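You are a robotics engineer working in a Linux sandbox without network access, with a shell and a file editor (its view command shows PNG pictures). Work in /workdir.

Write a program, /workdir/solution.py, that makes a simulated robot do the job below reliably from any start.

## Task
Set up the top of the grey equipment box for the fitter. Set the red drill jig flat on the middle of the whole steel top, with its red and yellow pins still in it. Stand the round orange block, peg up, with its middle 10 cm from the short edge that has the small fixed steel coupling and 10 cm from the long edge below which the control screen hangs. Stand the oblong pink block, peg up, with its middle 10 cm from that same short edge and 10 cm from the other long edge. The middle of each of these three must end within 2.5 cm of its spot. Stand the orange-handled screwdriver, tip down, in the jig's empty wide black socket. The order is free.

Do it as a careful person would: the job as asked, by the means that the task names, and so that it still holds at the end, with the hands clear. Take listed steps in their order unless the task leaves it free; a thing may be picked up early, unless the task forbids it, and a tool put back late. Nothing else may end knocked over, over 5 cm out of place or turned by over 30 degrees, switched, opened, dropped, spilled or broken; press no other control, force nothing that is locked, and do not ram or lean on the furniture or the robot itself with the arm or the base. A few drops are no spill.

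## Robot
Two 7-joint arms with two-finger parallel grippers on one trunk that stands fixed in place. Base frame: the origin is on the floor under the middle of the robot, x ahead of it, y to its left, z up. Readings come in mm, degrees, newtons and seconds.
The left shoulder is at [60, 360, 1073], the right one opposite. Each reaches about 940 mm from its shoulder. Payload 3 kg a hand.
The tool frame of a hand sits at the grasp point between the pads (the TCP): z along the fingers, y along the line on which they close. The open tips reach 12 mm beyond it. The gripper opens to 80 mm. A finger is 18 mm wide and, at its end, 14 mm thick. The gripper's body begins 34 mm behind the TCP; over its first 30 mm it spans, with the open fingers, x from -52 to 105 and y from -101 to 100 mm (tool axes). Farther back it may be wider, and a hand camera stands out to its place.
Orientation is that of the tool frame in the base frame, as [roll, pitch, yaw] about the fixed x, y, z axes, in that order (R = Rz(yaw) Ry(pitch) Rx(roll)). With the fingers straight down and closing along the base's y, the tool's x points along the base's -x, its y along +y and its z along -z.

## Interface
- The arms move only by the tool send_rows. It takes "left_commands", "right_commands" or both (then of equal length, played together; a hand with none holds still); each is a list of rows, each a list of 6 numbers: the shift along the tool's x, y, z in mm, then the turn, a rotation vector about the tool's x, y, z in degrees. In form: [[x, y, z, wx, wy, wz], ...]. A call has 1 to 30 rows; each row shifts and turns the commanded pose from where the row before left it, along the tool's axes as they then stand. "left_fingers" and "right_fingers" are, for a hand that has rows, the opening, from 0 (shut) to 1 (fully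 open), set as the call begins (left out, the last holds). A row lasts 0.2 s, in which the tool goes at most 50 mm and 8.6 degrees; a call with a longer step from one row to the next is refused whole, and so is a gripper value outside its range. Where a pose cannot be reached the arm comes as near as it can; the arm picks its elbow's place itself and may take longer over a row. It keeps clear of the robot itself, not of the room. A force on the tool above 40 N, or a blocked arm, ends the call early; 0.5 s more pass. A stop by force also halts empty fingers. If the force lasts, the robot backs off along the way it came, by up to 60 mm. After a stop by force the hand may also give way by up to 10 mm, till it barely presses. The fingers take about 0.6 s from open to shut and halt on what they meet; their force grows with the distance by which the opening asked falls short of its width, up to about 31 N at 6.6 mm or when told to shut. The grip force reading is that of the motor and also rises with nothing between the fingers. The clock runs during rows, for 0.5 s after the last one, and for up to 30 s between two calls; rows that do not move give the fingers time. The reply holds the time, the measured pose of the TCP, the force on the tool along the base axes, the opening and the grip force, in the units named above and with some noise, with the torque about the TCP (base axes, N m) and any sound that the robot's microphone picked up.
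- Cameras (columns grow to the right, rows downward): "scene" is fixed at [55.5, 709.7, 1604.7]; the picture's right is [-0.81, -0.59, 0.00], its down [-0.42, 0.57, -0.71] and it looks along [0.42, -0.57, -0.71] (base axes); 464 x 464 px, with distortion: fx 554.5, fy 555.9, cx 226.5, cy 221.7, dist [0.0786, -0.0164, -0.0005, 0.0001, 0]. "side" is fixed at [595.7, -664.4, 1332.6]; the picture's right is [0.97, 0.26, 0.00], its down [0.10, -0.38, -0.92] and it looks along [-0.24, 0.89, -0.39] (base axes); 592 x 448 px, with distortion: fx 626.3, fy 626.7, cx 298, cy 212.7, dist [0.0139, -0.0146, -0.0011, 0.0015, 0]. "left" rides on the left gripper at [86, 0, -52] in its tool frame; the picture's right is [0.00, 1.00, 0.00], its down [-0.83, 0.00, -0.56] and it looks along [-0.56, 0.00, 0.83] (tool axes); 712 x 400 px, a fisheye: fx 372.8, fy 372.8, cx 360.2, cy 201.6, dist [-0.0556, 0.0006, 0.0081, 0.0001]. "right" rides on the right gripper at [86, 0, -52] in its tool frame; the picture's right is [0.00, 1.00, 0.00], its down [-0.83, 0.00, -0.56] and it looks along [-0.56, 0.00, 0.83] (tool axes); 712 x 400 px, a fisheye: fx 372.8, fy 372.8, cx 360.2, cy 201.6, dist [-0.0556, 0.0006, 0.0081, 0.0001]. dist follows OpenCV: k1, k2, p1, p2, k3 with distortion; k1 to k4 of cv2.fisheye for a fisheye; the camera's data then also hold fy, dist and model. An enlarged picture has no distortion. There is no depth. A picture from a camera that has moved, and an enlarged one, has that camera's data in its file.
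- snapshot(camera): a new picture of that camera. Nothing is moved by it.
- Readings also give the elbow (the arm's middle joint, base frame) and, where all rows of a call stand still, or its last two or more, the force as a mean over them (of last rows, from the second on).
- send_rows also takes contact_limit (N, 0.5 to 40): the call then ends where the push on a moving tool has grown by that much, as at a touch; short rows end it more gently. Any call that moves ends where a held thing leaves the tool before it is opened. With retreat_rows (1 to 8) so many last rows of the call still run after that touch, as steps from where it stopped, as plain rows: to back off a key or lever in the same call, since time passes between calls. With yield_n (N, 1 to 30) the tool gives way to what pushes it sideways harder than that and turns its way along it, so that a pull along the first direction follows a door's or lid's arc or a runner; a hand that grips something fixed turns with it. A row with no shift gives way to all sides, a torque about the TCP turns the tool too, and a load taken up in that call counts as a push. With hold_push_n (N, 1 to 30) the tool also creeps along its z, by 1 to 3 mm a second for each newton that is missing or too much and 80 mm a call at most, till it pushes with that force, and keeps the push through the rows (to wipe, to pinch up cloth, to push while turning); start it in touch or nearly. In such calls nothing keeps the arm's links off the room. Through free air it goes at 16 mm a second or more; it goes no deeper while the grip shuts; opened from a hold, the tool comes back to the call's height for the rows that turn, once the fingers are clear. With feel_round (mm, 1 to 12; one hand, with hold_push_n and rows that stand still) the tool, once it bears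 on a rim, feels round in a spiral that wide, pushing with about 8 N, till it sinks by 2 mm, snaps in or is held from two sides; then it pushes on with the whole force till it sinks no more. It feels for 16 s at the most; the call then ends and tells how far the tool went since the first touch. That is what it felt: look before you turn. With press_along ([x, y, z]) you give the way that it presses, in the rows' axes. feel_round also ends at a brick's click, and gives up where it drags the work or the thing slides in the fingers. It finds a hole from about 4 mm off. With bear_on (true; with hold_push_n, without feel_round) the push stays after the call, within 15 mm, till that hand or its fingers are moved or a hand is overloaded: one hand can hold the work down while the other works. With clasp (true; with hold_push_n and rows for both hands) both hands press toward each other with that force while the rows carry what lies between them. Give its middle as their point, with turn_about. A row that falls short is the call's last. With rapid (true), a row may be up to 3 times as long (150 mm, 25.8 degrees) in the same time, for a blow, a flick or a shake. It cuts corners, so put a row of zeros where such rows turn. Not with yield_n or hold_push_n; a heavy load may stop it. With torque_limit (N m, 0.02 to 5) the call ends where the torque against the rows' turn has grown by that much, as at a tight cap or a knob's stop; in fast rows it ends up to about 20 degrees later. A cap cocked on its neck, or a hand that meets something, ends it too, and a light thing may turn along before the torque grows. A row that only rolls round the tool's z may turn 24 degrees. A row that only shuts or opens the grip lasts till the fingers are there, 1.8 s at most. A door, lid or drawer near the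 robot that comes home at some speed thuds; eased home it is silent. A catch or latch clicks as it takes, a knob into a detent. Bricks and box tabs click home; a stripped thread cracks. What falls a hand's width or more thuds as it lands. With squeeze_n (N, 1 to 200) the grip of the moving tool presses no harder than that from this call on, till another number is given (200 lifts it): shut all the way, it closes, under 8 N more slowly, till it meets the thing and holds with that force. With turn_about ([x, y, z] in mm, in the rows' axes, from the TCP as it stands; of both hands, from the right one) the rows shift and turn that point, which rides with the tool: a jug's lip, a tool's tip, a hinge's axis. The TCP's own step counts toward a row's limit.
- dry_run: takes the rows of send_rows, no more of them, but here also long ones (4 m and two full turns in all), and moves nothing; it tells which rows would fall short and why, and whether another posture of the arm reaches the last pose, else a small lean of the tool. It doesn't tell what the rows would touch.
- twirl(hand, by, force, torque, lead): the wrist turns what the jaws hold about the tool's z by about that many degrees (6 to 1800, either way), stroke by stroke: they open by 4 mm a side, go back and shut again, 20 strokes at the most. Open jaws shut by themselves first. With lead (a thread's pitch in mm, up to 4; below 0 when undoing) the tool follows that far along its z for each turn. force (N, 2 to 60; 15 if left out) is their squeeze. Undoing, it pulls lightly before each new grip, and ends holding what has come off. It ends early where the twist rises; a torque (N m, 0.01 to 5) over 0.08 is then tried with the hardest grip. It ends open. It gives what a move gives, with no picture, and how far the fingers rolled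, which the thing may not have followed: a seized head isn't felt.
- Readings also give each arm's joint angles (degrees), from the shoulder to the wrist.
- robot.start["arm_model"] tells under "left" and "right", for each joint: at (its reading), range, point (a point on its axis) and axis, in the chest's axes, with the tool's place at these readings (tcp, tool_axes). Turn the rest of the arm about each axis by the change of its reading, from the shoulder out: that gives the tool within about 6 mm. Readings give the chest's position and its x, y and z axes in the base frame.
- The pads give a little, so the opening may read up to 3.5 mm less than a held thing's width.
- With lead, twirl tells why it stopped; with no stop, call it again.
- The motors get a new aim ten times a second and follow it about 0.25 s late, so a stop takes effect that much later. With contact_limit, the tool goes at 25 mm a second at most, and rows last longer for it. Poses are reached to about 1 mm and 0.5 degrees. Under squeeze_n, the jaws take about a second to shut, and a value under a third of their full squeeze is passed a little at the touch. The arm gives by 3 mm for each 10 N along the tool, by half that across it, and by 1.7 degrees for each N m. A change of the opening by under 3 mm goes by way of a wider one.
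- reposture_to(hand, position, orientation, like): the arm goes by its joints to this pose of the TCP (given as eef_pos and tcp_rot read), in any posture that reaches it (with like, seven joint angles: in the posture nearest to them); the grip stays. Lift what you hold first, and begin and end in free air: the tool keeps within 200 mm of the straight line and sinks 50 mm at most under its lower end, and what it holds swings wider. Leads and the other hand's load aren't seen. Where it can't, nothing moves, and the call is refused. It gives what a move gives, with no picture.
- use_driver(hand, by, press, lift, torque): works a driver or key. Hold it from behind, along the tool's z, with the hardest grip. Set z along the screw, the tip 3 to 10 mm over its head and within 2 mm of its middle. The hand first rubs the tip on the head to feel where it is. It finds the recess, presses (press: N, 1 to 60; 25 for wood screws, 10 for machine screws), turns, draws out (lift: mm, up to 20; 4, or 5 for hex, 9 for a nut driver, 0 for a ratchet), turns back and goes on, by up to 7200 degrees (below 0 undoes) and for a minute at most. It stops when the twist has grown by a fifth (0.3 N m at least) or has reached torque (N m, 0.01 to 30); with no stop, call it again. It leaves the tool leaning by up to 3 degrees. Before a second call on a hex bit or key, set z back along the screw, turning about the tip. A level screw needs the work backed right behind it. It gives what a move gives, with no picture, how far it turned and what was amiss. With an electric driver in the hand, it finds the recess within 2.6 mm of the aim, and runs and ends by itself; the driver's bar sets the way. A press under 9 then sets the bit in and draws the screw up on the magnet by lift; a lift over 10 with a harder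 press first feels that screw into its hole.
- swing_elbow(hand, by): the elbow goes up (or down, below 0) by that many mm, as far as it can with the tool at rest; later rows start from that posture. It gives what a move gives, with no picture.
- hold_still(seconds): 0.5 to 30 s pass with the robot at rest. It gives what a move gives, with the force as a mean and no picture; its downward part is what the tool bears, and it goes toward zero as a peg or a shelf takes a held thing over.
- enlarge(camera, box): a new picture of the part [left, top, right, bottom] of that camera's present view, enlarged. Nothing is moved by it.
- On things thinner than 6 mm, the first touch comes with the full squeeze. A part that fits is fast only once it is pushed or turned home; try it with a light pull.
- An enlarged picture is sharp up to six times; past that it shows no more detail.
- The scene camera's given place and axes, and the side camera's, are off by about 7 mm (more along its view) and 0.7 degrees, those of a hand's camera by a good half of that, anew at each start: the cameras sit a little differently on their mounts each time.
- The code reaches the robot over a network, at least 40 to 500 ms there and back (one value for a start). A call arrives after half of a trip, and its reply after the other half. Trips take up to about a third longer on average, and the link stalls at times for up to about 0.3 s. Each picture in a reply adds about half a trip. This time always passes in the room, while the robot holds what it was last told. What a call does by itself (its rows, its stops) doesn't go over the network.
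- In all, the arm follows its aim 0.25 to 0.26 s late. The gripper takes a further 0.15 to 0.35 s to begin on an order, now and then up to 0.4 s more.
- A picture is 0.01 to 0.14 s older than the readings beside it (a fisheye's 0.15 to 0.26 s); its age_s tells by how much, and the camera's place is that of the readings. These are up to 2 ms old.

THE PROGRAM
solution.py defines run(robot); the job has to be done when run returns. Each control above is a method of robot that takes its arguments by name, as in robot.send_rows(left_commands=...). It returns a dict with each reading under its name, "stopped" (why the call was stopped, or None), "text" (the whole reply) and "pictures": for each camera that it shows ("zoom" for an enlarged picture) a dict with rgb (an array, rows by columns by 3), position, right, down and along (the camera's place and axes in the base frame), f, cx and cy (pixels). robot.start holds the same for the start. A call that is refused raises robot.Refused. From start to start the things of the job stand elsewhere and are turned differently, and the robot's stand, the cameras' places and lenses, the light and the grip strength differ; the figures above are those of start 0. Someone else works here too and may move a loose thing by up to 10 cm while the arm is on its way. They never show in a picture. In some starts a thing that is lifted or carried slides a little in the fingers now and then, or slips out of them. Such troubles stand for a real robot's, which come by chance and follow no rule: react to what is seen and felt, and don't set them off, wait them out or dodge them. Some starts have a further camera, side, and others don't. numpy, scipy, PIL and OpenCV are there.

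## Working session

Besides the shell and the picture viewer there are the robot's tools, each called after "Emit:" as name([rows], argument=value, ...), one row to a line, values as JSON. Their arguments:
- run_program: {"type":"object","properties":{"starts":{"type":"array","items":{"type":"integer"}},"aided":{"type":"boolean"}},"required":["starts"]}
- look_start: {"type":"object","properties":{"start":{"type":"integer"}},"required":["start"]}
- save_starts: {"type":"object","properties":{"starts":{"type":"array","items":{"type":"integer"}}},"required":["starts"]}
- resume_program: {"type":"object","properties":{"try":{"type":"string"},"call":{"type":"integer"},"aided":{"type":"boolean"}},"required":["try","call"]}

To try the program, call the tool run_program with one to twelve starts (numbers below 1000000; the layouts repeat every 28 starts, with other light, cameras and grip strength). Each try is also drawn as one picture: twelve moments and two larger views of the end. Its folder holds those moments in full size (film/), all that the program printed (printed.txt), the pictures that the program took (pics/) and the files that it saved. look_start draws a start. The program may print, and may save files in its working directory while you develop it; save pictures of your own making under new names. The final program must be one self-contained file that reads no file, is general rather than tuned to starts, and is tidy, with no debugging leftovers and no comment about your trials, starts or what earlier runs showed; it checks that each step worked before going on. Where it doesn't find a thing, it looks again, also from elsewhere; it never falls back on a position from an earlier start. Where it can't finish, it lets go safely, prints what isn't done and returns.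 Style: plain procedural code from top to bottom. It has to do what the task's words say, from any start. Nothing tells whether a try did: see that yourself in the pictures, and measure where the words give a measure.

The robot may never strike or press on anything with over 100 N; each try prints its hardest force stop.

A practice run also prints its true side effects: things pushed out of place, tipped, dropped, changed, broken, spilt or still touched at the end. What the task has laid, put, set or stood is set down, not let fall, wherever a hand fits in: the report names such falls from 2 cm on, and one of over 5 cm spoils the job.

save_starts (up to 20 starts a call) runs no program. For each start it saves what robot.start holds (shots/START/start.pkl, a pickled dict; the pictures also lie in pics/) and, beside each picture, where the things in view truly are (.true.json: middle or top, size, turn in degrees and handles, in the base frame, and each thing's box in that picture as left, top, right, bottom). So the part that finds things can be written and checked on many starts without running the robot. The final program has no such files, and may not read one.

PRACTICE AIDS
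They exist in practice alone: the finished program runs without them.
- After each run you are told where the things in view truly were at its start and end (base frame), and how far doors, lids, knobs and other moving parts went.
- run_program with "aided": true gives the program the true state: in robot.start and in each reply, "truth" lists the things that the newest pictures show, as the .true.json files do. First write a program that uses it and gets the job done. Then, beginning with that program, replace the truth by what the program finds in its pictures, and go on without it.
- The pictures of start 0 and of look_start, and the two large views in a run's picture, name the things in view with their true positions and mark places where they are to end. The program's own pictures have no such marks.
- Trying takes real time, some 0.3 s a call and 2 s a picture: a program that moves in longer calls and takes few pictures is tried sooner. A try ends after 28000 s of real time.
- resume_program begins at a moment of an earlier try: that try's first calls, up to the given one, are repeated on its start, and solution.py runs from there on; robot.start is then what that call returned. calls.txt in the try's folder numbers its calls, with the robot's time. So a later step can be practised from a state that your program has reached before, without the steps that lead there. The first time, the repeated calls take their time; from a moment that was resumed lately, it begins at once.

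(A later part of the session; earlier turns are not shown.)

Emit:
run_program(starts=[221,222,223,224,225,226,227,228,229,230], aided=false)

```text
start 221: the program ran to its end; ended at 279 s after 203 calls; force stops 0; side effects: none; picture: runs/018_start221/film.png
truly, at the start (base frame, mm): drill jig middle [617.0, 140.0, 887.0], turned 0.0 degrees; equipment box top top [507.0, 40.0, 866.0], turned 0.0 degrees; round locating nest middle [333.0, 360.0, 907.0], turned 0.0 degrees; oblong locating nest middle [672.0, 365.0, 907.0], turned 1.0 degrees; torque driver middle [357.0, 90.0, 879.0], turned 0.0 degrees; jig's bush socket top [617.0, 205.0, 867.0], turned 0.0 degrees; sealed kit pack middle [498.0, 355.0, 906.0], turned 1.0 degrees; sealed kit pack middle [496.0, 355.0, 879.0], turned 0.0 degrees; coupling dust cap middle [503.0, -215.0, 909.0], turned 0.0 degrees; yellow locating pin middle [617.0, 140.0, 911.0], turned 0.0 degrees; red locating pin middle [617.0, 75.0, 919.0], turned 0.0 degrees; pendant power switch middle [264.0, 150.0, 795.0], turned to 90.0 degrees (shut 0.0, open 90.0)
truly, at the end (base frame, mm): drill jig middle [507.0, 89.0, 887.0], turned 0.0 degrees; equipment box top top [507.0, 40.0, 866.0], turned 0.0 degrees; round locating nest middle [381.0, -153.0, 907.0], turned 0.0 degrees; oblong locating nest middle [632.0, -154.0, 907.0], turned 1.0 degrees; torque driver middle [505.0, 156.0, 951.0], turned -40.0 degrees; jig's bush socket top [507.0, 154.0, 867.0], turned 0.0 degrees; coupling dust cap middle [503.0, -215.0, 909.0], turned 0.0 degrees; sealed kit pack middle [498.0, 355.0, 906.0], turned 1.0 degrees; sealed kit pack middle [496.0, 355.0, 879.0], turned 0.0 degrees
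truly, parts that move: pendant power switch turns from 0 (shut) to 90 (open) degrees: 90 at the start, 90 to 90 on the way, 90 at the end; pendant stop button slides from 0 (shut) to 5 (open) mm: 0 at the start, 0 to 0 on the way, 0 at the end; antenna turns from 0 (shut) to 180 (open) degrees: 0 at the start, 0 to 0 on the way, 0 at the end; emergency stop button slides from 0 (shut) to 6 (open) mm: 0 at the start, 0 to 0 on the way, 0 at the end; blue reset button slides from 0 (shut) to 3 (open) mm: -0 at the start, -0 to -0 on the way, -0 at the end; equipment box isolator turns from 0 (shut) to 90 (open) degrees: 90 at the start, 90 to 90 on the way, 90 at the end; equipment box door turns from 0 (shut) to 110 (open) degrees: 0 at the start, 0 to 0 on the way, 0 at the end
Done: all four things are in their places.

start 222: the program ran to its end; ended at 253 s after 171 calls; force stops 0; side effects: none; picture: runs/018_start222/film.png
truly, at the start (base frame, mm): drill jig middle [664.0, 78.0, 887.0], turned 0.0 degrees; equipment box top top [554.0, -22.0, 866.0], turned 0.0 degrees; round locating nest middle [380.0, 298.0, 907.0], turned 0.0 degrees; oblong locating nest middle [719.0, 303.0, 907.0], turned 1.0 degrees; torque driver middle [404.0, 28.0, 879.0], turned 0.0 degrees; jig's bush socket top [664.0, 143.0, 867.0], turned 0.0 degrees; coupling dust cap middle [550.0, -277.0, 909.0], turned 0.0 degrees; sealed kit pack middle [545.0, 293.0, 906.0], turned 1.0 degrees; red locating pin middle [664.0, 13.0, 919.0], turned 0.0 degrees; sealed kit pack middle [543.0, 293.0, 879.0], turned 0.0 degrees; yellow locating pin middle [664.0, 78.0, 911.0], turned 0.0 degrees; pendant stop button middle [311.0, -92.0, 803.0], slid to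 0.0 (shut 0.0, open 5.0)
truly, at the end (base frame, mm): drill jig middle [557.0, 26.0, 887.0], turned 0.0 degrees; equipment box top top [554.0, -22.0, 866.0], turned 0.0 degrees; round locating nest middle [430.0, -216.0, 907.0], turned 0.0 degrees; oblong locating nest middle [680.0, -216.0, 907.0], turned -29.0 degrees; torque driver middle [557.0, 98.0, 951.0], turned -29.0 degrees; jig's bush socket top [557.0, 91.0, 867.0], turned 0.0 degrees; coupling dust cap middle [550.0, -277.0, 909.0], turned 0.0 degrees; sealed kit pack middle [545.0, 293.0, 906.0], turned 1.0 degrees; sealed kit pack middle [543.0, 293.0, 879.0], turned 0.0 degrees
truly, parts that move: pendant stop button slides from 0 (shut) to 5 (open) mm: 0 at the start, 0 to 0 on the way, 0 at the end; pendant power switch turns from 0 (shut) to 90 (open) degrees: 90 at the start, 90 to 90 on the way, 90 at the end; antenna turns from 0 (shut) to 180 (open) degrees: 0 at the start, 0 to 0 on the way, 0 at the end; equipment box isolator turns from 0 (shut) to 90 (open) degrees: 90 at the start, 90 to 90 on the way, 90 at the end; equipment box door turns from 0 (shut) to 110 (open) degrees: 0 at the start, 0 to 0 on the way, 0 at the end; emergency stop button slides from 0 (shut) to 6 (open) mm: -0 at the start, -0 to -0 on the way, 0 at the end; blue reset button slides from 0 (shut) to 3 (open) mm: -0 at the start, -0 to -0 on the way, -0 at the end
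Done: all four things are in their places.

start 223: the program ran to its end; ended at 260 s after 185 calls; force stops 0; side effects: none; picture: runs/018_start223/film.png
truly, at the start (base frame, mm): drill jig middle [664.0, 328.0, 887.0], turned 0.0 degrees; equipment box top top [554.0, 228.0, 866.0], turned 0.0 degrees; round locating nest middle [380.0, 548.0, 907.0], turned 0.0 degrees; oblong locating nest middle [719.0, 553.0, 907.0], turned 1.0 degrees; torque driver middle [404.0, 278.0, 879.0], turned 0.0 degrees; jig's bush socket top [664.0, 393.0, 867.0], turned 0.0 degrees; coupling dust cap middle [550.0, -27.0, 909.0], turned 0.0 degrees; pendant stop button middle [311.0, 158.0, 803.0], slid to 0.0 (shut 0.0, open 5.0); sealed kit pack middle [545.0, 543.0, 906.0], turned 1.0 degrees; sealed kit pack middle [543.0, 543.0, 879.0], turned 0.0 degrees; pendant power switch middle [311.0, 338.0, 795.0], turned to 90.0 degrees (shut 0.0, open 90.0); yellow locating pin middle [664.0, 328.0, 911.0], turned 0.0 degrees; red locating pin middle [664.0, 263.0, 919.0], turned 0.0 degrees
truly, at the end (base frame, mm): drill jig middle [555.0, 282.0, 887.0], turned -1.0 degrees; equipment box top top [554.0, 228.0, 866.0], turned 0.0 degrees; round locating nest middle [426.0, 34.0, 907.0], turned 0.0 degrees; oblong locating nest middle [679.0, 32.0, 907.0], turned 2.0 degrees; torque driver middle [557.0, 348.0, 951.0], turned -40.0 degrees; jig's bush socket top [556.0, 347.0, 867.0], turned -1.0 degrees; sealed kit pack middle [545.0, 543.0, 906.0], turned 1.0 degrees; sealed kit pack middle [543.0, 543.0, 879.0], turned 0.0 degrees
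truly, parts that move: pendant stop button slides from 0 (shut) to 5 (open) mm: 0 at the start, 0 to 0 on the way, 0 at the end; pendant power switch turns from 0 (shut) to 90 (open) degrees: 90 at the start, 90 to 90 on the way, 90 at the end; emergency stop button slides from 0 (shut) to 6 (open) mm: 0 at the start, 0 to 0 on the way, 0 at the end; equipment box isolator turns from 0 (shut) to 90 (open) degrees: 90 at the start, 90 to 90 on the way, 90 at the end; blue reset button slides from 0 (shut) to 3 (open) mm: -0 at the start, -0 to -0 on the way, -0 at the end; antenna turns from 0 (shut) to 180 (open) degrees: 0 at the start, 0 to 0 on the way, 0 at the end; equipment box door turns from 0 (shut) to 110 (open) degrees: 0 at the start, 0 to 0 on the way, 0 at the end
Done: all four things are in their places.

start 224: the program ran to its end; ended at 275 s after 198 calls; force stops 0; side effects: none; picture: runs/018_start224/film.png
truly, at the start (base frame, mm): drill jig middle [369.0, 110.0, 887.0], turned 180.0 degrees; equipment box top top [479.0, 210.0, 866.0], turned 180.0 degrees; round locating nest middle [653.0, -110.0, 907.0], turned 180.0 degrees; oblong locating nest middle [314.0, -115.0, 907.0], turned -179.0 degrees; torque driver middle [629.0, 160.0, 879.0], turned 180.0 degrees; jig's bush socket top [369.0, 45.0, 867.0], turned 180.0 degrees; sealed kit pack middle [488.0, -105.0, 906.0], turned -179.0 degrees; sealed kit pack middle [490.0, -105.0, 879.0], turned 180.0 degrees; coupling dust cap middle [484.0, 465.0, 909.0], turned 180.0 degrees; yellow locating pin middle [369.0, 110.0, 911.0], turned 180.0 degrees; red locating pin middle [369.0, 175.0, 919.0], turned 180.0 degrees
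truly, at the end (base frame, mm): drill jig middle [479.0, 158.0, 887.0], turned -180.0 degrees; equipment box top top [479.0, 210.0, 866.0], turned 180.0 degrees; round locating nest middle [604.0, 400.0, 907.0], turned -180.0 degrees; oblong locating nest middle [353.0, 402.0, 907.0], turned 121.0 degrees; torque driver middle [479.0, 92.0, 951.0], turned 180.0 degrees; jig's bush socket top [479.0, 93.0, 867.0], turned -180.0 degrees; coupling dust cap middle [484.0, 465.0, 909.0], turned 180.0 degrees
truly, parts that move: pendant power switch turns from 0 (shut) to 90 (open) degrees: 90 at the start, 90 to 90 on the way, 90 at the end; pendant stop button slides from 0 (shut) to 5 (open) mm: 0 at the start, 0 to 0 on the way, 0 at the end; antenna turns from 0 (shut) to 180 (open) degrees: 0 at the start, 0 to 0 on the way, 0 at the end; emergency stop button slides from 0 (shut) to 6 (open) mm: 0 at the start, 0 to 0 on the way, 0 at the end; blue reset button slides from 0 (shut) to 3 (open) mm: -0 at the start, -0 to -0 on the way, -0 at the end
Done: all four things are in their places.

start 225: the program ran to its end; ended at 257 s after 166 calls; force stops 0; side effects: none; picture: runs/018_start225/film.png
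truly, at the start (base frame, mm): drill jig middle [664.0, 393.0, 887.0], turned 0.0 degrees; equipment box top top [554.0, 293.0, 866.0], turned 0.0 degrees; round locating nest middle [380.0, 613.0, 907.0], turned 0.0 degrees; oblong locating nest middle [719.0, 618.0, 907.0], turned 1.0 degrees; torque driver middle [404.0, 343.0, 879.0], turned 0.0 degrees; jig's bush socket top [664.0, 458.0, 867.0], turned 0.0 degrees; coupling dust cap middle [550.0, 38.0, 909.0], turned 0.0 degrees; pendant power switch middle [311.0, 403.0, 795.0], turned to 90.0 degrees (shut 0.0, open 90.0); sealed kit pack middle [545.0, 608.0, 906.0], turned 1.0 degrees; sealed kit pack middle [543.0, 608.0, 879.0], turned 0.0 degrees; red locating pin middle [664.0, 328.0, 919.0], turned 0.0 degrees; pendant stop button middle [311.0, 223.0, 803.0], slid to 0.0 (shut 0.0, open 5.0); yellow locating pin middle [664.0, 393.0, 911.0], turned 0.0 degrees
truly, at the end (base frame, mm): drill jig middle [554.0, 344.0, 887.0], turned 0.0 degrees; equipment box top top [554.0, 293.0, 866.0], turned 0.0 degrees; round locating nest middle [432.0, 98.0, 907.0], turned 0.0 degrees; oblong locating nest middle [681.0, 99.0, 907.0], turned 2.0 degrees; torque driver middle [553.0, 411.0, 951.0], turned -45.0 degrees; jig's bush socket top [554.0, 409.0, 867.0], turned 0.0 degrees; sealed kit pack middle [545.0, 608.0, 906.0], turned 1.0 degrees; sealed kit pack middle [543.0, 608.0, 879.0], turned 0.0 degrees; yellow locating pin middle [554.0, 344.0, 911.0], turned 0.0 degrees
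truly, parts that move: pendant power switch turns from 0 (shut) to 90 (open) degrees: 90 at the start, 90 to 90 on the way, 90 at the end; pendant stop button slides from 0 (shut) to 5 (open) mm: 0 at the start, 0 to 0 on the way, 0 at the end; antenna turns from 0 (shut) to 180 (open) degrees: 0 at the start, 0 to 0 on the way, 0 at the end; emergency stop button slides from 0 (shut) to 6 (open) mm: 0 at the start, 0 to 0 on the way, 0 at the end; blue reset button slides from 0 (shut) to 3 (open) mm: -0 at the start, -0 to -0 on the way, -0 at the end; equipment box isolator turns from 0 (shut) to 90 (open) degrees: 90 at the start, 90 to 90 on the way, 90 at the end; equipment box door turns from 0 (shut) to 110 (open) degrees: 0 at the start, 0 to 0 on the way, 0 at the end
Done: all four things are in their places.

start 226: the program ran to its end; ended at 325 s after 172 calls; force stops 0; side effects: none; picture: runs/018_start226/film.png
truly, at the start (base frame, mm): drill jig middle [664.0, 77.0, 887.0], turned 0.0 degrees; equipment box top top [554.0, -23.0, 866.0], turned 0.0 degrees; round locating nest middle [380.0, 297.0, 907.0], turned 0.0 degrees; oblong locating nest middle [719.0, 302.0, 907.0], turned 1.0 degrees; torque driver middle [404.0, 27.0, 879.0], turned 0.0 degrees; jig's bush socket top [664.0, 142.0, 867.0], turned 0.0 degrees; coupling dust cap middle [550.0, -278.0, 909.0], turned 0.0 degrees; sealed kit pack middle [545.0, 292.0, 906.0], turned 1.0 degrees; sealed kit pack middle [543.0, 292.0, 879.0], turned 0.0 degrees; red locating pin middle [664.0, 12.0, 919.0], turned 0.0 degrees; yellow locating pin middle [664.0, 77.0, 911.0], turned 0.0 degrees; emergency stop button middle [687.0, -340.0, 749.0], slid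 to 0.0 (shut 0.0, open 6.0)
truly, at the end (base frame, mm): drill jig middle [554.0, 28.0, 887.0], turned 1.0 degrees; equipment box top top [554.0, -23.0, 866.0], turned 0.0 degrees; round locating nest middle [428.0, -212.0, 907.0], turned 0.0 degrees; oblong locating nest middle [678.0, -213.0, 907.0], turned 91.0 degrees; torque driver middle [552.0, 95.0, 951.0], turned -40.0 degrees; jig's bush socket top [553.0, 93.0, 867.0], turned 1.0 degrees; coupling dust cap middle [550.0, -278.0, 909.0], turned 0.0 degrees; sealed kit pack middle [545.0, 292.0, 906.0], turned 1.0 degrees; sealed kit pack middle [543.0, 292.0, 879.0], turned 0.0 degrees
truly, parts that move: emergency stop button slides from 0 (shut) to 6 (open) mm: 0 at the start, 0 to 0 on the way, 0 at the end; pendant power switch turns from 0 (shut) to 90 (open) degrees: 90 at the start, 90 to 90 on the way, 90 at the end; pendant stop button slides from 0 (shut) to 5 (open) mm: 0 at the start, 0 to 0 on the way, 0 at the end; equipment box isolator turns from 0 (shut) to 90 (open) degrees: 90 at the start, 90 to 90 on the way, 90 at the end; equipment box door turns from 0 (shut) to 110 (open) degrees: 0 at the start, 0 to 0 on the way, 0 at the end; antenna turns from 0 (shut) to 180 (open) degrees: 0 at the start, 0 to 0 on the way, 0 at the end; blue reset button slides from 0 (shut) to 3 (open) mm: -0 at the start, -0 to -0 on the way, -0 at the end
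Done: all four things are in their places.

start 227: the program ran to its end; ended at 288 s after 210 calls; force stops 0; side effects: none; picture: runs/018_start227/film.png
truly, at the start (base frame, mm): drill jig middle [614.0, 66.0, 887.0], turned 0.0 degrees; equipment box top top [504.0, -34.0, 866.0], turned 0.0 degrees; round locating nest middle [330.0, 286.0, 907.0], turned 0.0 degrees; oblong locating nest middle [669.0, 291.0, 907.0], turned 1.0 degrees; torque driver middle [354.0, 16.0, 879.0], turned 0.0 degrees; jig's bush socket top [614.0, 131.0, 867.0], turned 0.0 degrees; coupling dust cap middle [500.0, -289.0, 909.0], turned 0.0 degrees; sealed kit pack middle [495.0, 281.0, 906.0], turned 1.0 degrees; red locating pin middle [614.0, 1.0, 919.0], turned 0.0 degrees; sealed kit pack middle [493.0, 281.0, 879.0], turned 0.0 degrees; yellow locating pin middle [614.0, 66.0, 911.0], turned 0.0 degrees
truly, at the end (base frame, mm): drill jig middle [503.0, 17.0, 887.0], turned 0.0 degrees; equipment box top top [504.0, -34.0, 866.0], turned 0.0 degrees; round locating nest middle [380.0, -226.0, 907.0], turned -1.0 degrees; oblong locating nest middle [629.0, -228.0, 907.0], turned 1.0 degrees; torque driver middle [509.0, 80.0, 951.0], turned -40.0 degrees; jig's bush socket top [503.0, 82.0, 867.0], turned 0.0 degrees; coupling dust cap middle [500.0, -289.0, 909.0], turned 0.0 degrees; sealed kit pack middle [495.0, 281.0, 906.0], turned 1.0 degrees; sealed kit pack middle [493.0, 281.0, 879.0], turned 0.0 degrees
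truly, parts that move: pendant power switch turns from 0 (shut) to 90 (open) degrees: 90 at the start, 90 to 90 on the way, 90 at the end; pendant stop button slides from 0 (shut) to 5 (open) mm: 0 at the start, 0 to 0 on the way, 0 at the end; equipment box isolator turns from 0 (shut) to 90 (open) degrees: 90 at the start, 90 to 90 on the way, 90 at the end; equipment box door turns from 0 (shut) to 110 (open) degrees: 0 at the start, 0 to 0 on the way, 0 at the end; antenna turns from 0 (shut) to 180 (open) degrees: 0 at the start, 0 to 0 on the way, 0 at the end; emergency stop button slides from 0 (shut) to 6 (open) mm: 0 at the start, 0 to 0 on the way, 0 at the end; blue reset button slides from 0 (shut) to 3 (open) mm: -0 at the start, -0 to -0 on the way, -0 at the end
Done: all four things are in their places.

start 228: the program ran to its end; ended at 241 s after 170 calls; force stops 0; side effects: none; picture: runs/018_start228/film.png
truly, at the start (base frame, mm): drill jig middle [664.0, 394.0, 887.0], turned 0.0 degrees; equipment box top top [554.0, 294.0, 866.0], turned 0.0 degrees; round locating nest middle [380.0, 614.0, 907.0], turned 0.0 degrees; oblong locating nest middle [719.0, 619.0, 907.0], turned 1.0 degrees; torque driver middle [404.0, 344.0, 879.0], turned 0.0 degrees; jig's bush socket top [664.0, 459.0, 867.0], turned 0.0 degrees; coupling dust cap middle [550.0, 39.0, 909.0], turned 0.0 degrees; sealed kit pack middle [545.0, 609.0, 906.0], turned 1.0 degrees; sealed kit pack middle [543.0, 609.0, 879.0], turned 0.0 degrees; yellow locating pin middle [664.0, 394.0, 911.0], turned 0.0 degrees; red locating pin middle [664.0, 329.0, 919.0], turned 0.0 degrees; emergency stop button middle [687.0, -23.0, 749.0], slid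 to 0.0 (shut 0.0, open 6.0); pendant power switch middle [311.0, 404.0, 795.0], turned to 90.0 degrees (shut 0.0, open 90.0); antenna middle [553.0, -13.0, 700.0], turned to 0.0 degrees (shut 0.0, open 180.0)
truly, at the end (base frame, mm): drill jig middle [552.0, 346.0, 887.0], turned 0.0 degrees; equipment box top top [554.0, 294.0, 866.0], turned 0.0 degrees; round locating nest middle [430.0, 103.0, 907.0], turned 0.0 degrees; oblong locating nest middle [679.0, 101.0, 907.0], turned 1.0 degrees; torque driver middle [551.0, 414.0, 951.0], turned -40.0 degrees; jig's bush socket top [552.0, 411.0, 867.0], turned 0.0 degrees; sealed kit pack middle [545.0, 609.0, 906.0], turned 1.0 degrees; sealed kit pack middle [543.0, 609.0, 879.0], turned 0.0 degrees; yellow locating pin middle [552.0, 346.0, 911.0], turned 0.0 degrees
truly, parts that move: emergency stop button slides from 0 (shut) to 6 (open) mm: 0 at the start, 0 to 0 on the way, 0 at the end; pendant power switch turns from 0 (shut) to 90 (open) degrees: 90 at the start, 90 to 90 on the way, 90 at the end; antenna turns from 0 (shut) to 180 (open) degrees: 0 at the start, 0 to 0 on the way, 0 at the end; pendant stop button slides from 0 (shut) to 5 (open) mm: 0 at the start, 0 to 0 on the way, 0 at the end; equipment box isolator turns from 0 (shut) to 90 (open) degrees: 90 at the start, 90 to 90 on the way, 90 at the end; blue reset button slides from 0 (shut) to 3 (open) mm: -0 at the start, -0 to -0 on the way, -0 at the end; equipment box door turns from 0 (shut) to 110 (open) degrees: 0 at the start, 0 to 0 on the way, 0 at the end
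Done: all four things are in their places.

start 229: the program ran to its end; ended at 310 s after 171 calls; force stops 0; side effects: none; picture: runs/018_start229/film.png
truly, at the start (base frame, mm): drill jig middle [728.0, 140.0, 887.0], turned 0.0 degrees; equipment box top top [618.0, 40.0, 866.0], turned 0.0 degrees; round locating nest middle [444.0, 360.0, 907.0], turned 0.0 degrees; oblong locating nest middle [783.0, 365.0, 907.0], turned 1.0 degrees; torque driver middle [468.0, 90.0, 879.0], turned 0.0 degrees; jig's bush socket top [728.0, 205.0, 867.0], turned 0.0 degrees; coupling dust cap middle [614.0, -215.0, 909.0], turned 0.0 degrees; sealed kit pack middle [609.0, 355.0, 906.0], turned 1.0 degrees; red locating pin middle [728.0, 75.0, 919.0], turned 0.0 degrees; sealed kit pack middle [607.0, 355.0, 879.0], turned 0.0 degrees; yellow locating pin middle [728.0, 140.0, 911.0], turned 0.0 degrees; pendant power switch middle [375.0, 150.0, 795.0], turned to 90.0 degrees (shut 0.0, open 90.0)
truly, at the end (base frame, mm): drill jig middle [616.0, 88.0, 887.0], turned 0.0 degrees; equipment box top top [618.0, 40.0, 866.0], turned 0.0 degrees; round locating nest middle [491.0, -153.0, 907.0], turned 0.0 degrees; oblong locating nest middle [744.0, -154.0, 907.0], turned -29.0 degrees; torque driver middle [615.0, 155.0, 951.0], turned 0.0 degrees; jig's bush socket top [615.0, 153.0, 867.0], turned 0.0 degrees; coupling dust cap middle [614.0, -215.0, 909.0], turned 0.0 degrees; sealed kit pack middle [609.0, 355.0, 906.0], turned 1.0 degrees
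truly, parts that move: pendant power switch turns from 0 (shut) to 90 (open) degrees: 90 at the start, 90 to 90 on the way, 90 at the end; pendant stop button slides from 0 (shut) to 5 (open) mm: 0 at the start, 0 to 0 on the way, 0 at the end; antenna turns from 0 (shut) to 180 (open) degrees: 0 at the start, 0 to 0 on the way, 0 at the end; emergency stop button slides from 0 (shut) to 6 (open) mm: 0 at the start, 0 to 0 on the way, 0 at the end; blue reset button slides from 0 (shut) to 3 (open) mm: -0 at the start, -0 to -0 on the way, -0 at the end; equipment box isolator turns from 0 (shut) to 90 (open) degrees: 90 at the start, 90 to 90 on the way, 90 at the end; equipment box door turns from 0 (shut) to 110 (open) degrees: 0 at the start, 0 to 0 on the way, 0 at the end
Done: all four things are in their places.

start 230: the program ran to its end; ended at 238 s after 168 calls; force stops 0; side effects: none; picture: runs/018_start230/film.png
truly, at the start (base frame, mm): drill jig middle [664.0, 367.0, 887.0], turned 0.0 degrees; equipment box top top [554.0, 267.0, 866.0], turned 0.0 degrees; round locating nest middle [380.0, 587.0, 907.0], turned 0.0 degrees; oblong locating nest middle [719.0, 592.0, 907.0], turned 1.0 degrees; torque driver middle [404.0, 317.0, 879.0], turned 0.0 degrees; jig's bush socket top [664.0, 432.0, 867.0], turned 0.0 degrees; coupling dust cap middle [550.0, 12.0, 909.0], turned 0.0 degrees; sealed kit pack middle [545.0, 582.0, 906.0], turned 1.0 degrees; sealed kit pack middle [543.0, 582.0, 879.0], turned 0.0 degrees; pendant stop button middle [311.0, 197.0, 803.0], slid to 0.0 (shut 0.0, open 5.0); pendant power switch middle [311.0, 377.0, 795.0], turned to 90.0 degrees (shut 0.0, open 90.0); yellow locating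 pin middle [664.0, 367.0, 911.0], turned 0.0 degrees; red locating pin middle [664.0, 302.0, 919.0], turned 0.0 degrees
truly, at the end (base frame, mm): drill jig middle [555.0, 316.0, 887.0], turned 0.0 degrees; equipment box top top [554.0, 267.0, 866.0], turned 0.0 degrees; round locating nest middle [432.0, 72.0, 907.0], turned 0.0 degrees; oblong locating nest middle [678.0, 72.0, 907.0], turned 1.0 degrees; torque driver middle [553.0, 380.0, 951.0], turned -40.0 degrees; jig's bush socket top [555.0, 381.0, 867.0], turned 0.0 degrees; sealed kit pack middle [545.0, 582.0, 906.0], turned 1.0 degrees; sealed kit pack middle [543.0, 582.0, 879.0], turned 0.0 degrees
truly, parts that move: pendant stop button slides from 0 (shut) to 5 (open) mm: 0 at the start, 0 to 0 on the way, 0 at the end; pendant power switch turns from 0 (shut) to 90 (open) degrees: 90 at the start, 90 to 90 on the way, 90 at the end; emergency stop button slides from 0 (shut) to 6 (open) mm: 0 at the start, 0 to 0 on the way, 0 at the end; equipment box isolator turns from 0 (shut) to 90 (open) degrees: 90 at the start, 90 to 90 on the way, 90 at the end; antenna turns from 0 (shut) to 180 (open) degrees: 0 at the start, 0 to 0 on the way, 0 at the end; blue reset button slides from 0 (shut) to 3 (open) mm: -0 at the start, -0 to -0 on the way, -0 at the end; equipment box door turns from 0 (shut) to 110 (open) degrees: 0 at the start, 0 to 0 on the way, 0 at the end
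Done: all four things are in their places.
```

```bash
cd /workdir && cat > /tmp/m.py <<'EOF'
import numpy as np
R={221:((507,40),0,(507,89),(381,-153),(632,-154),(505,156),(507,154)),
222:((554,-22),0,(557,26),(430,-216),(680,-216),(557,98),(557,91)),
223:((554,228),0,(555,282),(426,34),(679,32),(557,348),(556,347)),
224:((479,210),1,(479,158),(604,400),(353,402),(479,92),(479,93)),
225:((554,293),0,(554,344),(432,98),(681,99),(553,411),(554,409)),
226:((554,-23),0,(554,28),(428,-212),(678,-213),(552,95),(553,93)),
227:((504,-34),0,(503,17),(380,-226),(629,-228),(509,80),(503,82)),
228:((554,294),0,(552,346),(430,103),(679,101),(551,414),(552,411)),
229:((618,40),0,(616,88),(491,-153),(744,-154),(615,155),(615,153)),
230:((554,267),0,(555,316),(432,72),(678,72),(553,380),(555,381))}
for s,(t,f,j,r,o,d,k) in R.items():
    g=np.array(t)+np.array([(0,50),(-125,-194),(125,-194)])*(-1 if f else 1)
    print(s,np.linalg.norm(g-[j,r,o],axis=1).round(1),np.linalg.norm(np.subtract(d,k)).round(1))
EOF
python /tmp/m.py; ls runs/018_start221 runs/018_start221/film; ls runs/018_start221/pics | tail -8; python -c "
from PIL import Image;print(Image.open('runs/018_start221/film.png').size)"
```

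```text
221 [1.  1.4 0. ] 2.8
222 [3.6 1.  1. ] 7.0
223 [4.1 3.  2. ] 1.4
224 [2.  4.  2.2] 1.0
225 [1.  3.2 2. ] 2.2
226 [1.  5.1 4.1] 2.2
227 [1.4 2.2 0. ] 6.3
228 [2.8 3.2 1. ] 3.2
229 [2.8 2.2 1. ] 2.0
230 [1.4 3.2 1.4] 2.2
runs/018_start221:
calls.txt
film
film.png
pics
printed.txt
solution.py

runs/018_start221/film:
00_0s.png
01_22s.png
02_41s.png
03_86s.png
04_103s.png
05_127s.png
06_143s.png
07_170s.png
08_208s.png
09_231s.png
10_254s.png
11_279s.png
223_left.json
223_left.png
224_side.json
224_side.png
226_left.json
226_left.png
227_right.json
227_right.png
(1280, 1000)
```

View /workdir/runs/018_start221/film.png

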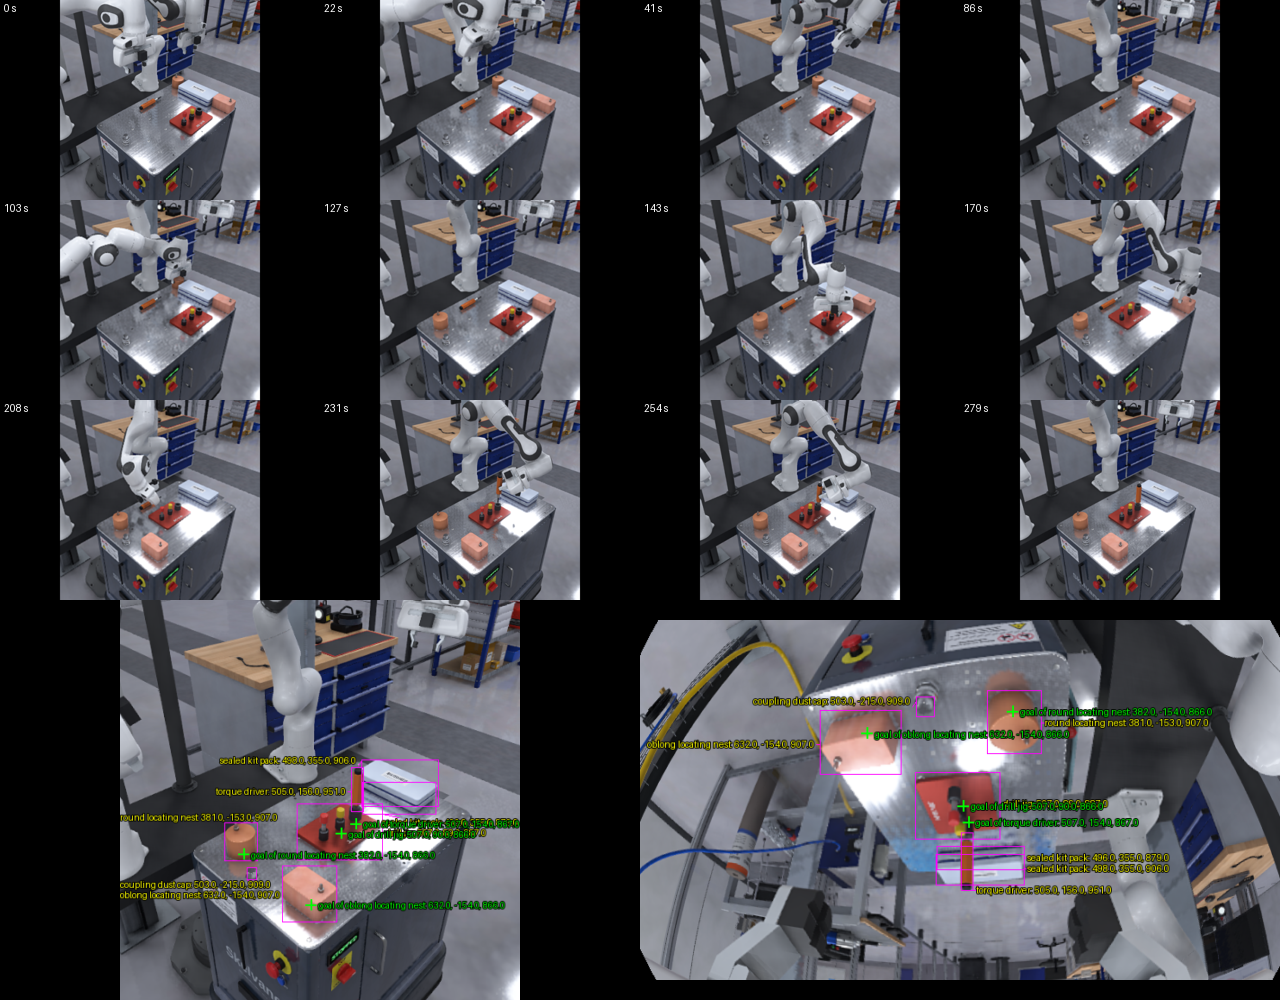

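```bash
cd /workdir && cat > dev/ends.py <<'EOF'
import sys,glob,numpy as np
from PIL import Image,ImageDraw
ds=sorted(glob.glob(f'runs/{sys.argv[1]}_*'));S=320
out=Image.new('RGB',(4*S,S*((len(ds)+3)//4)))
for i,d in enumerate(ds):
    im=Image.open(sorted(glob.glob(d+'/film/*.png'))[-1]).convert('RGB');w,h=im.size
    a=np.asarray(im).astype(int);m=(a[...,0]>1.9*a[...,1])&(a[...,0]>1.9*a[...,2])&(a[...,0]>100)
    import cv2
    b=cv2.blur(m.astype(np.float32),(w//9,w//9));y,x=np.unravel_index(b.argmax(),b.shape);r=w*0.28
    t=im.crop((int(x-r),int(y-r*0.9),int(x+r),int(y+r*1.1))).resize((S,S),Image.LANCZOS);ImageDraw.Draw(t).text((4,4),d[-3:],fill='yellow')
    out.paste(t,(i%4*S,i//4*S))
out.save(f'/tmp/ends_{sys.argv[1]}.png');print(w,h)
EOF
python dev/ends.py 018; head -60 runs/018_start221/calls.txt | tail -8; grep -il "thud\|sound\|heard" runs/018*/calls.txt
```

```text
640 400
53 118.9 s send_rows
54 120.0 s hold_still
55 120.1 s snapshot
56 120.2 s snapshot
57 122.6 s send_rows
58 126.5 s reposture_to
59 129.4 s reposture_to
60 130.8 s send_rows
```

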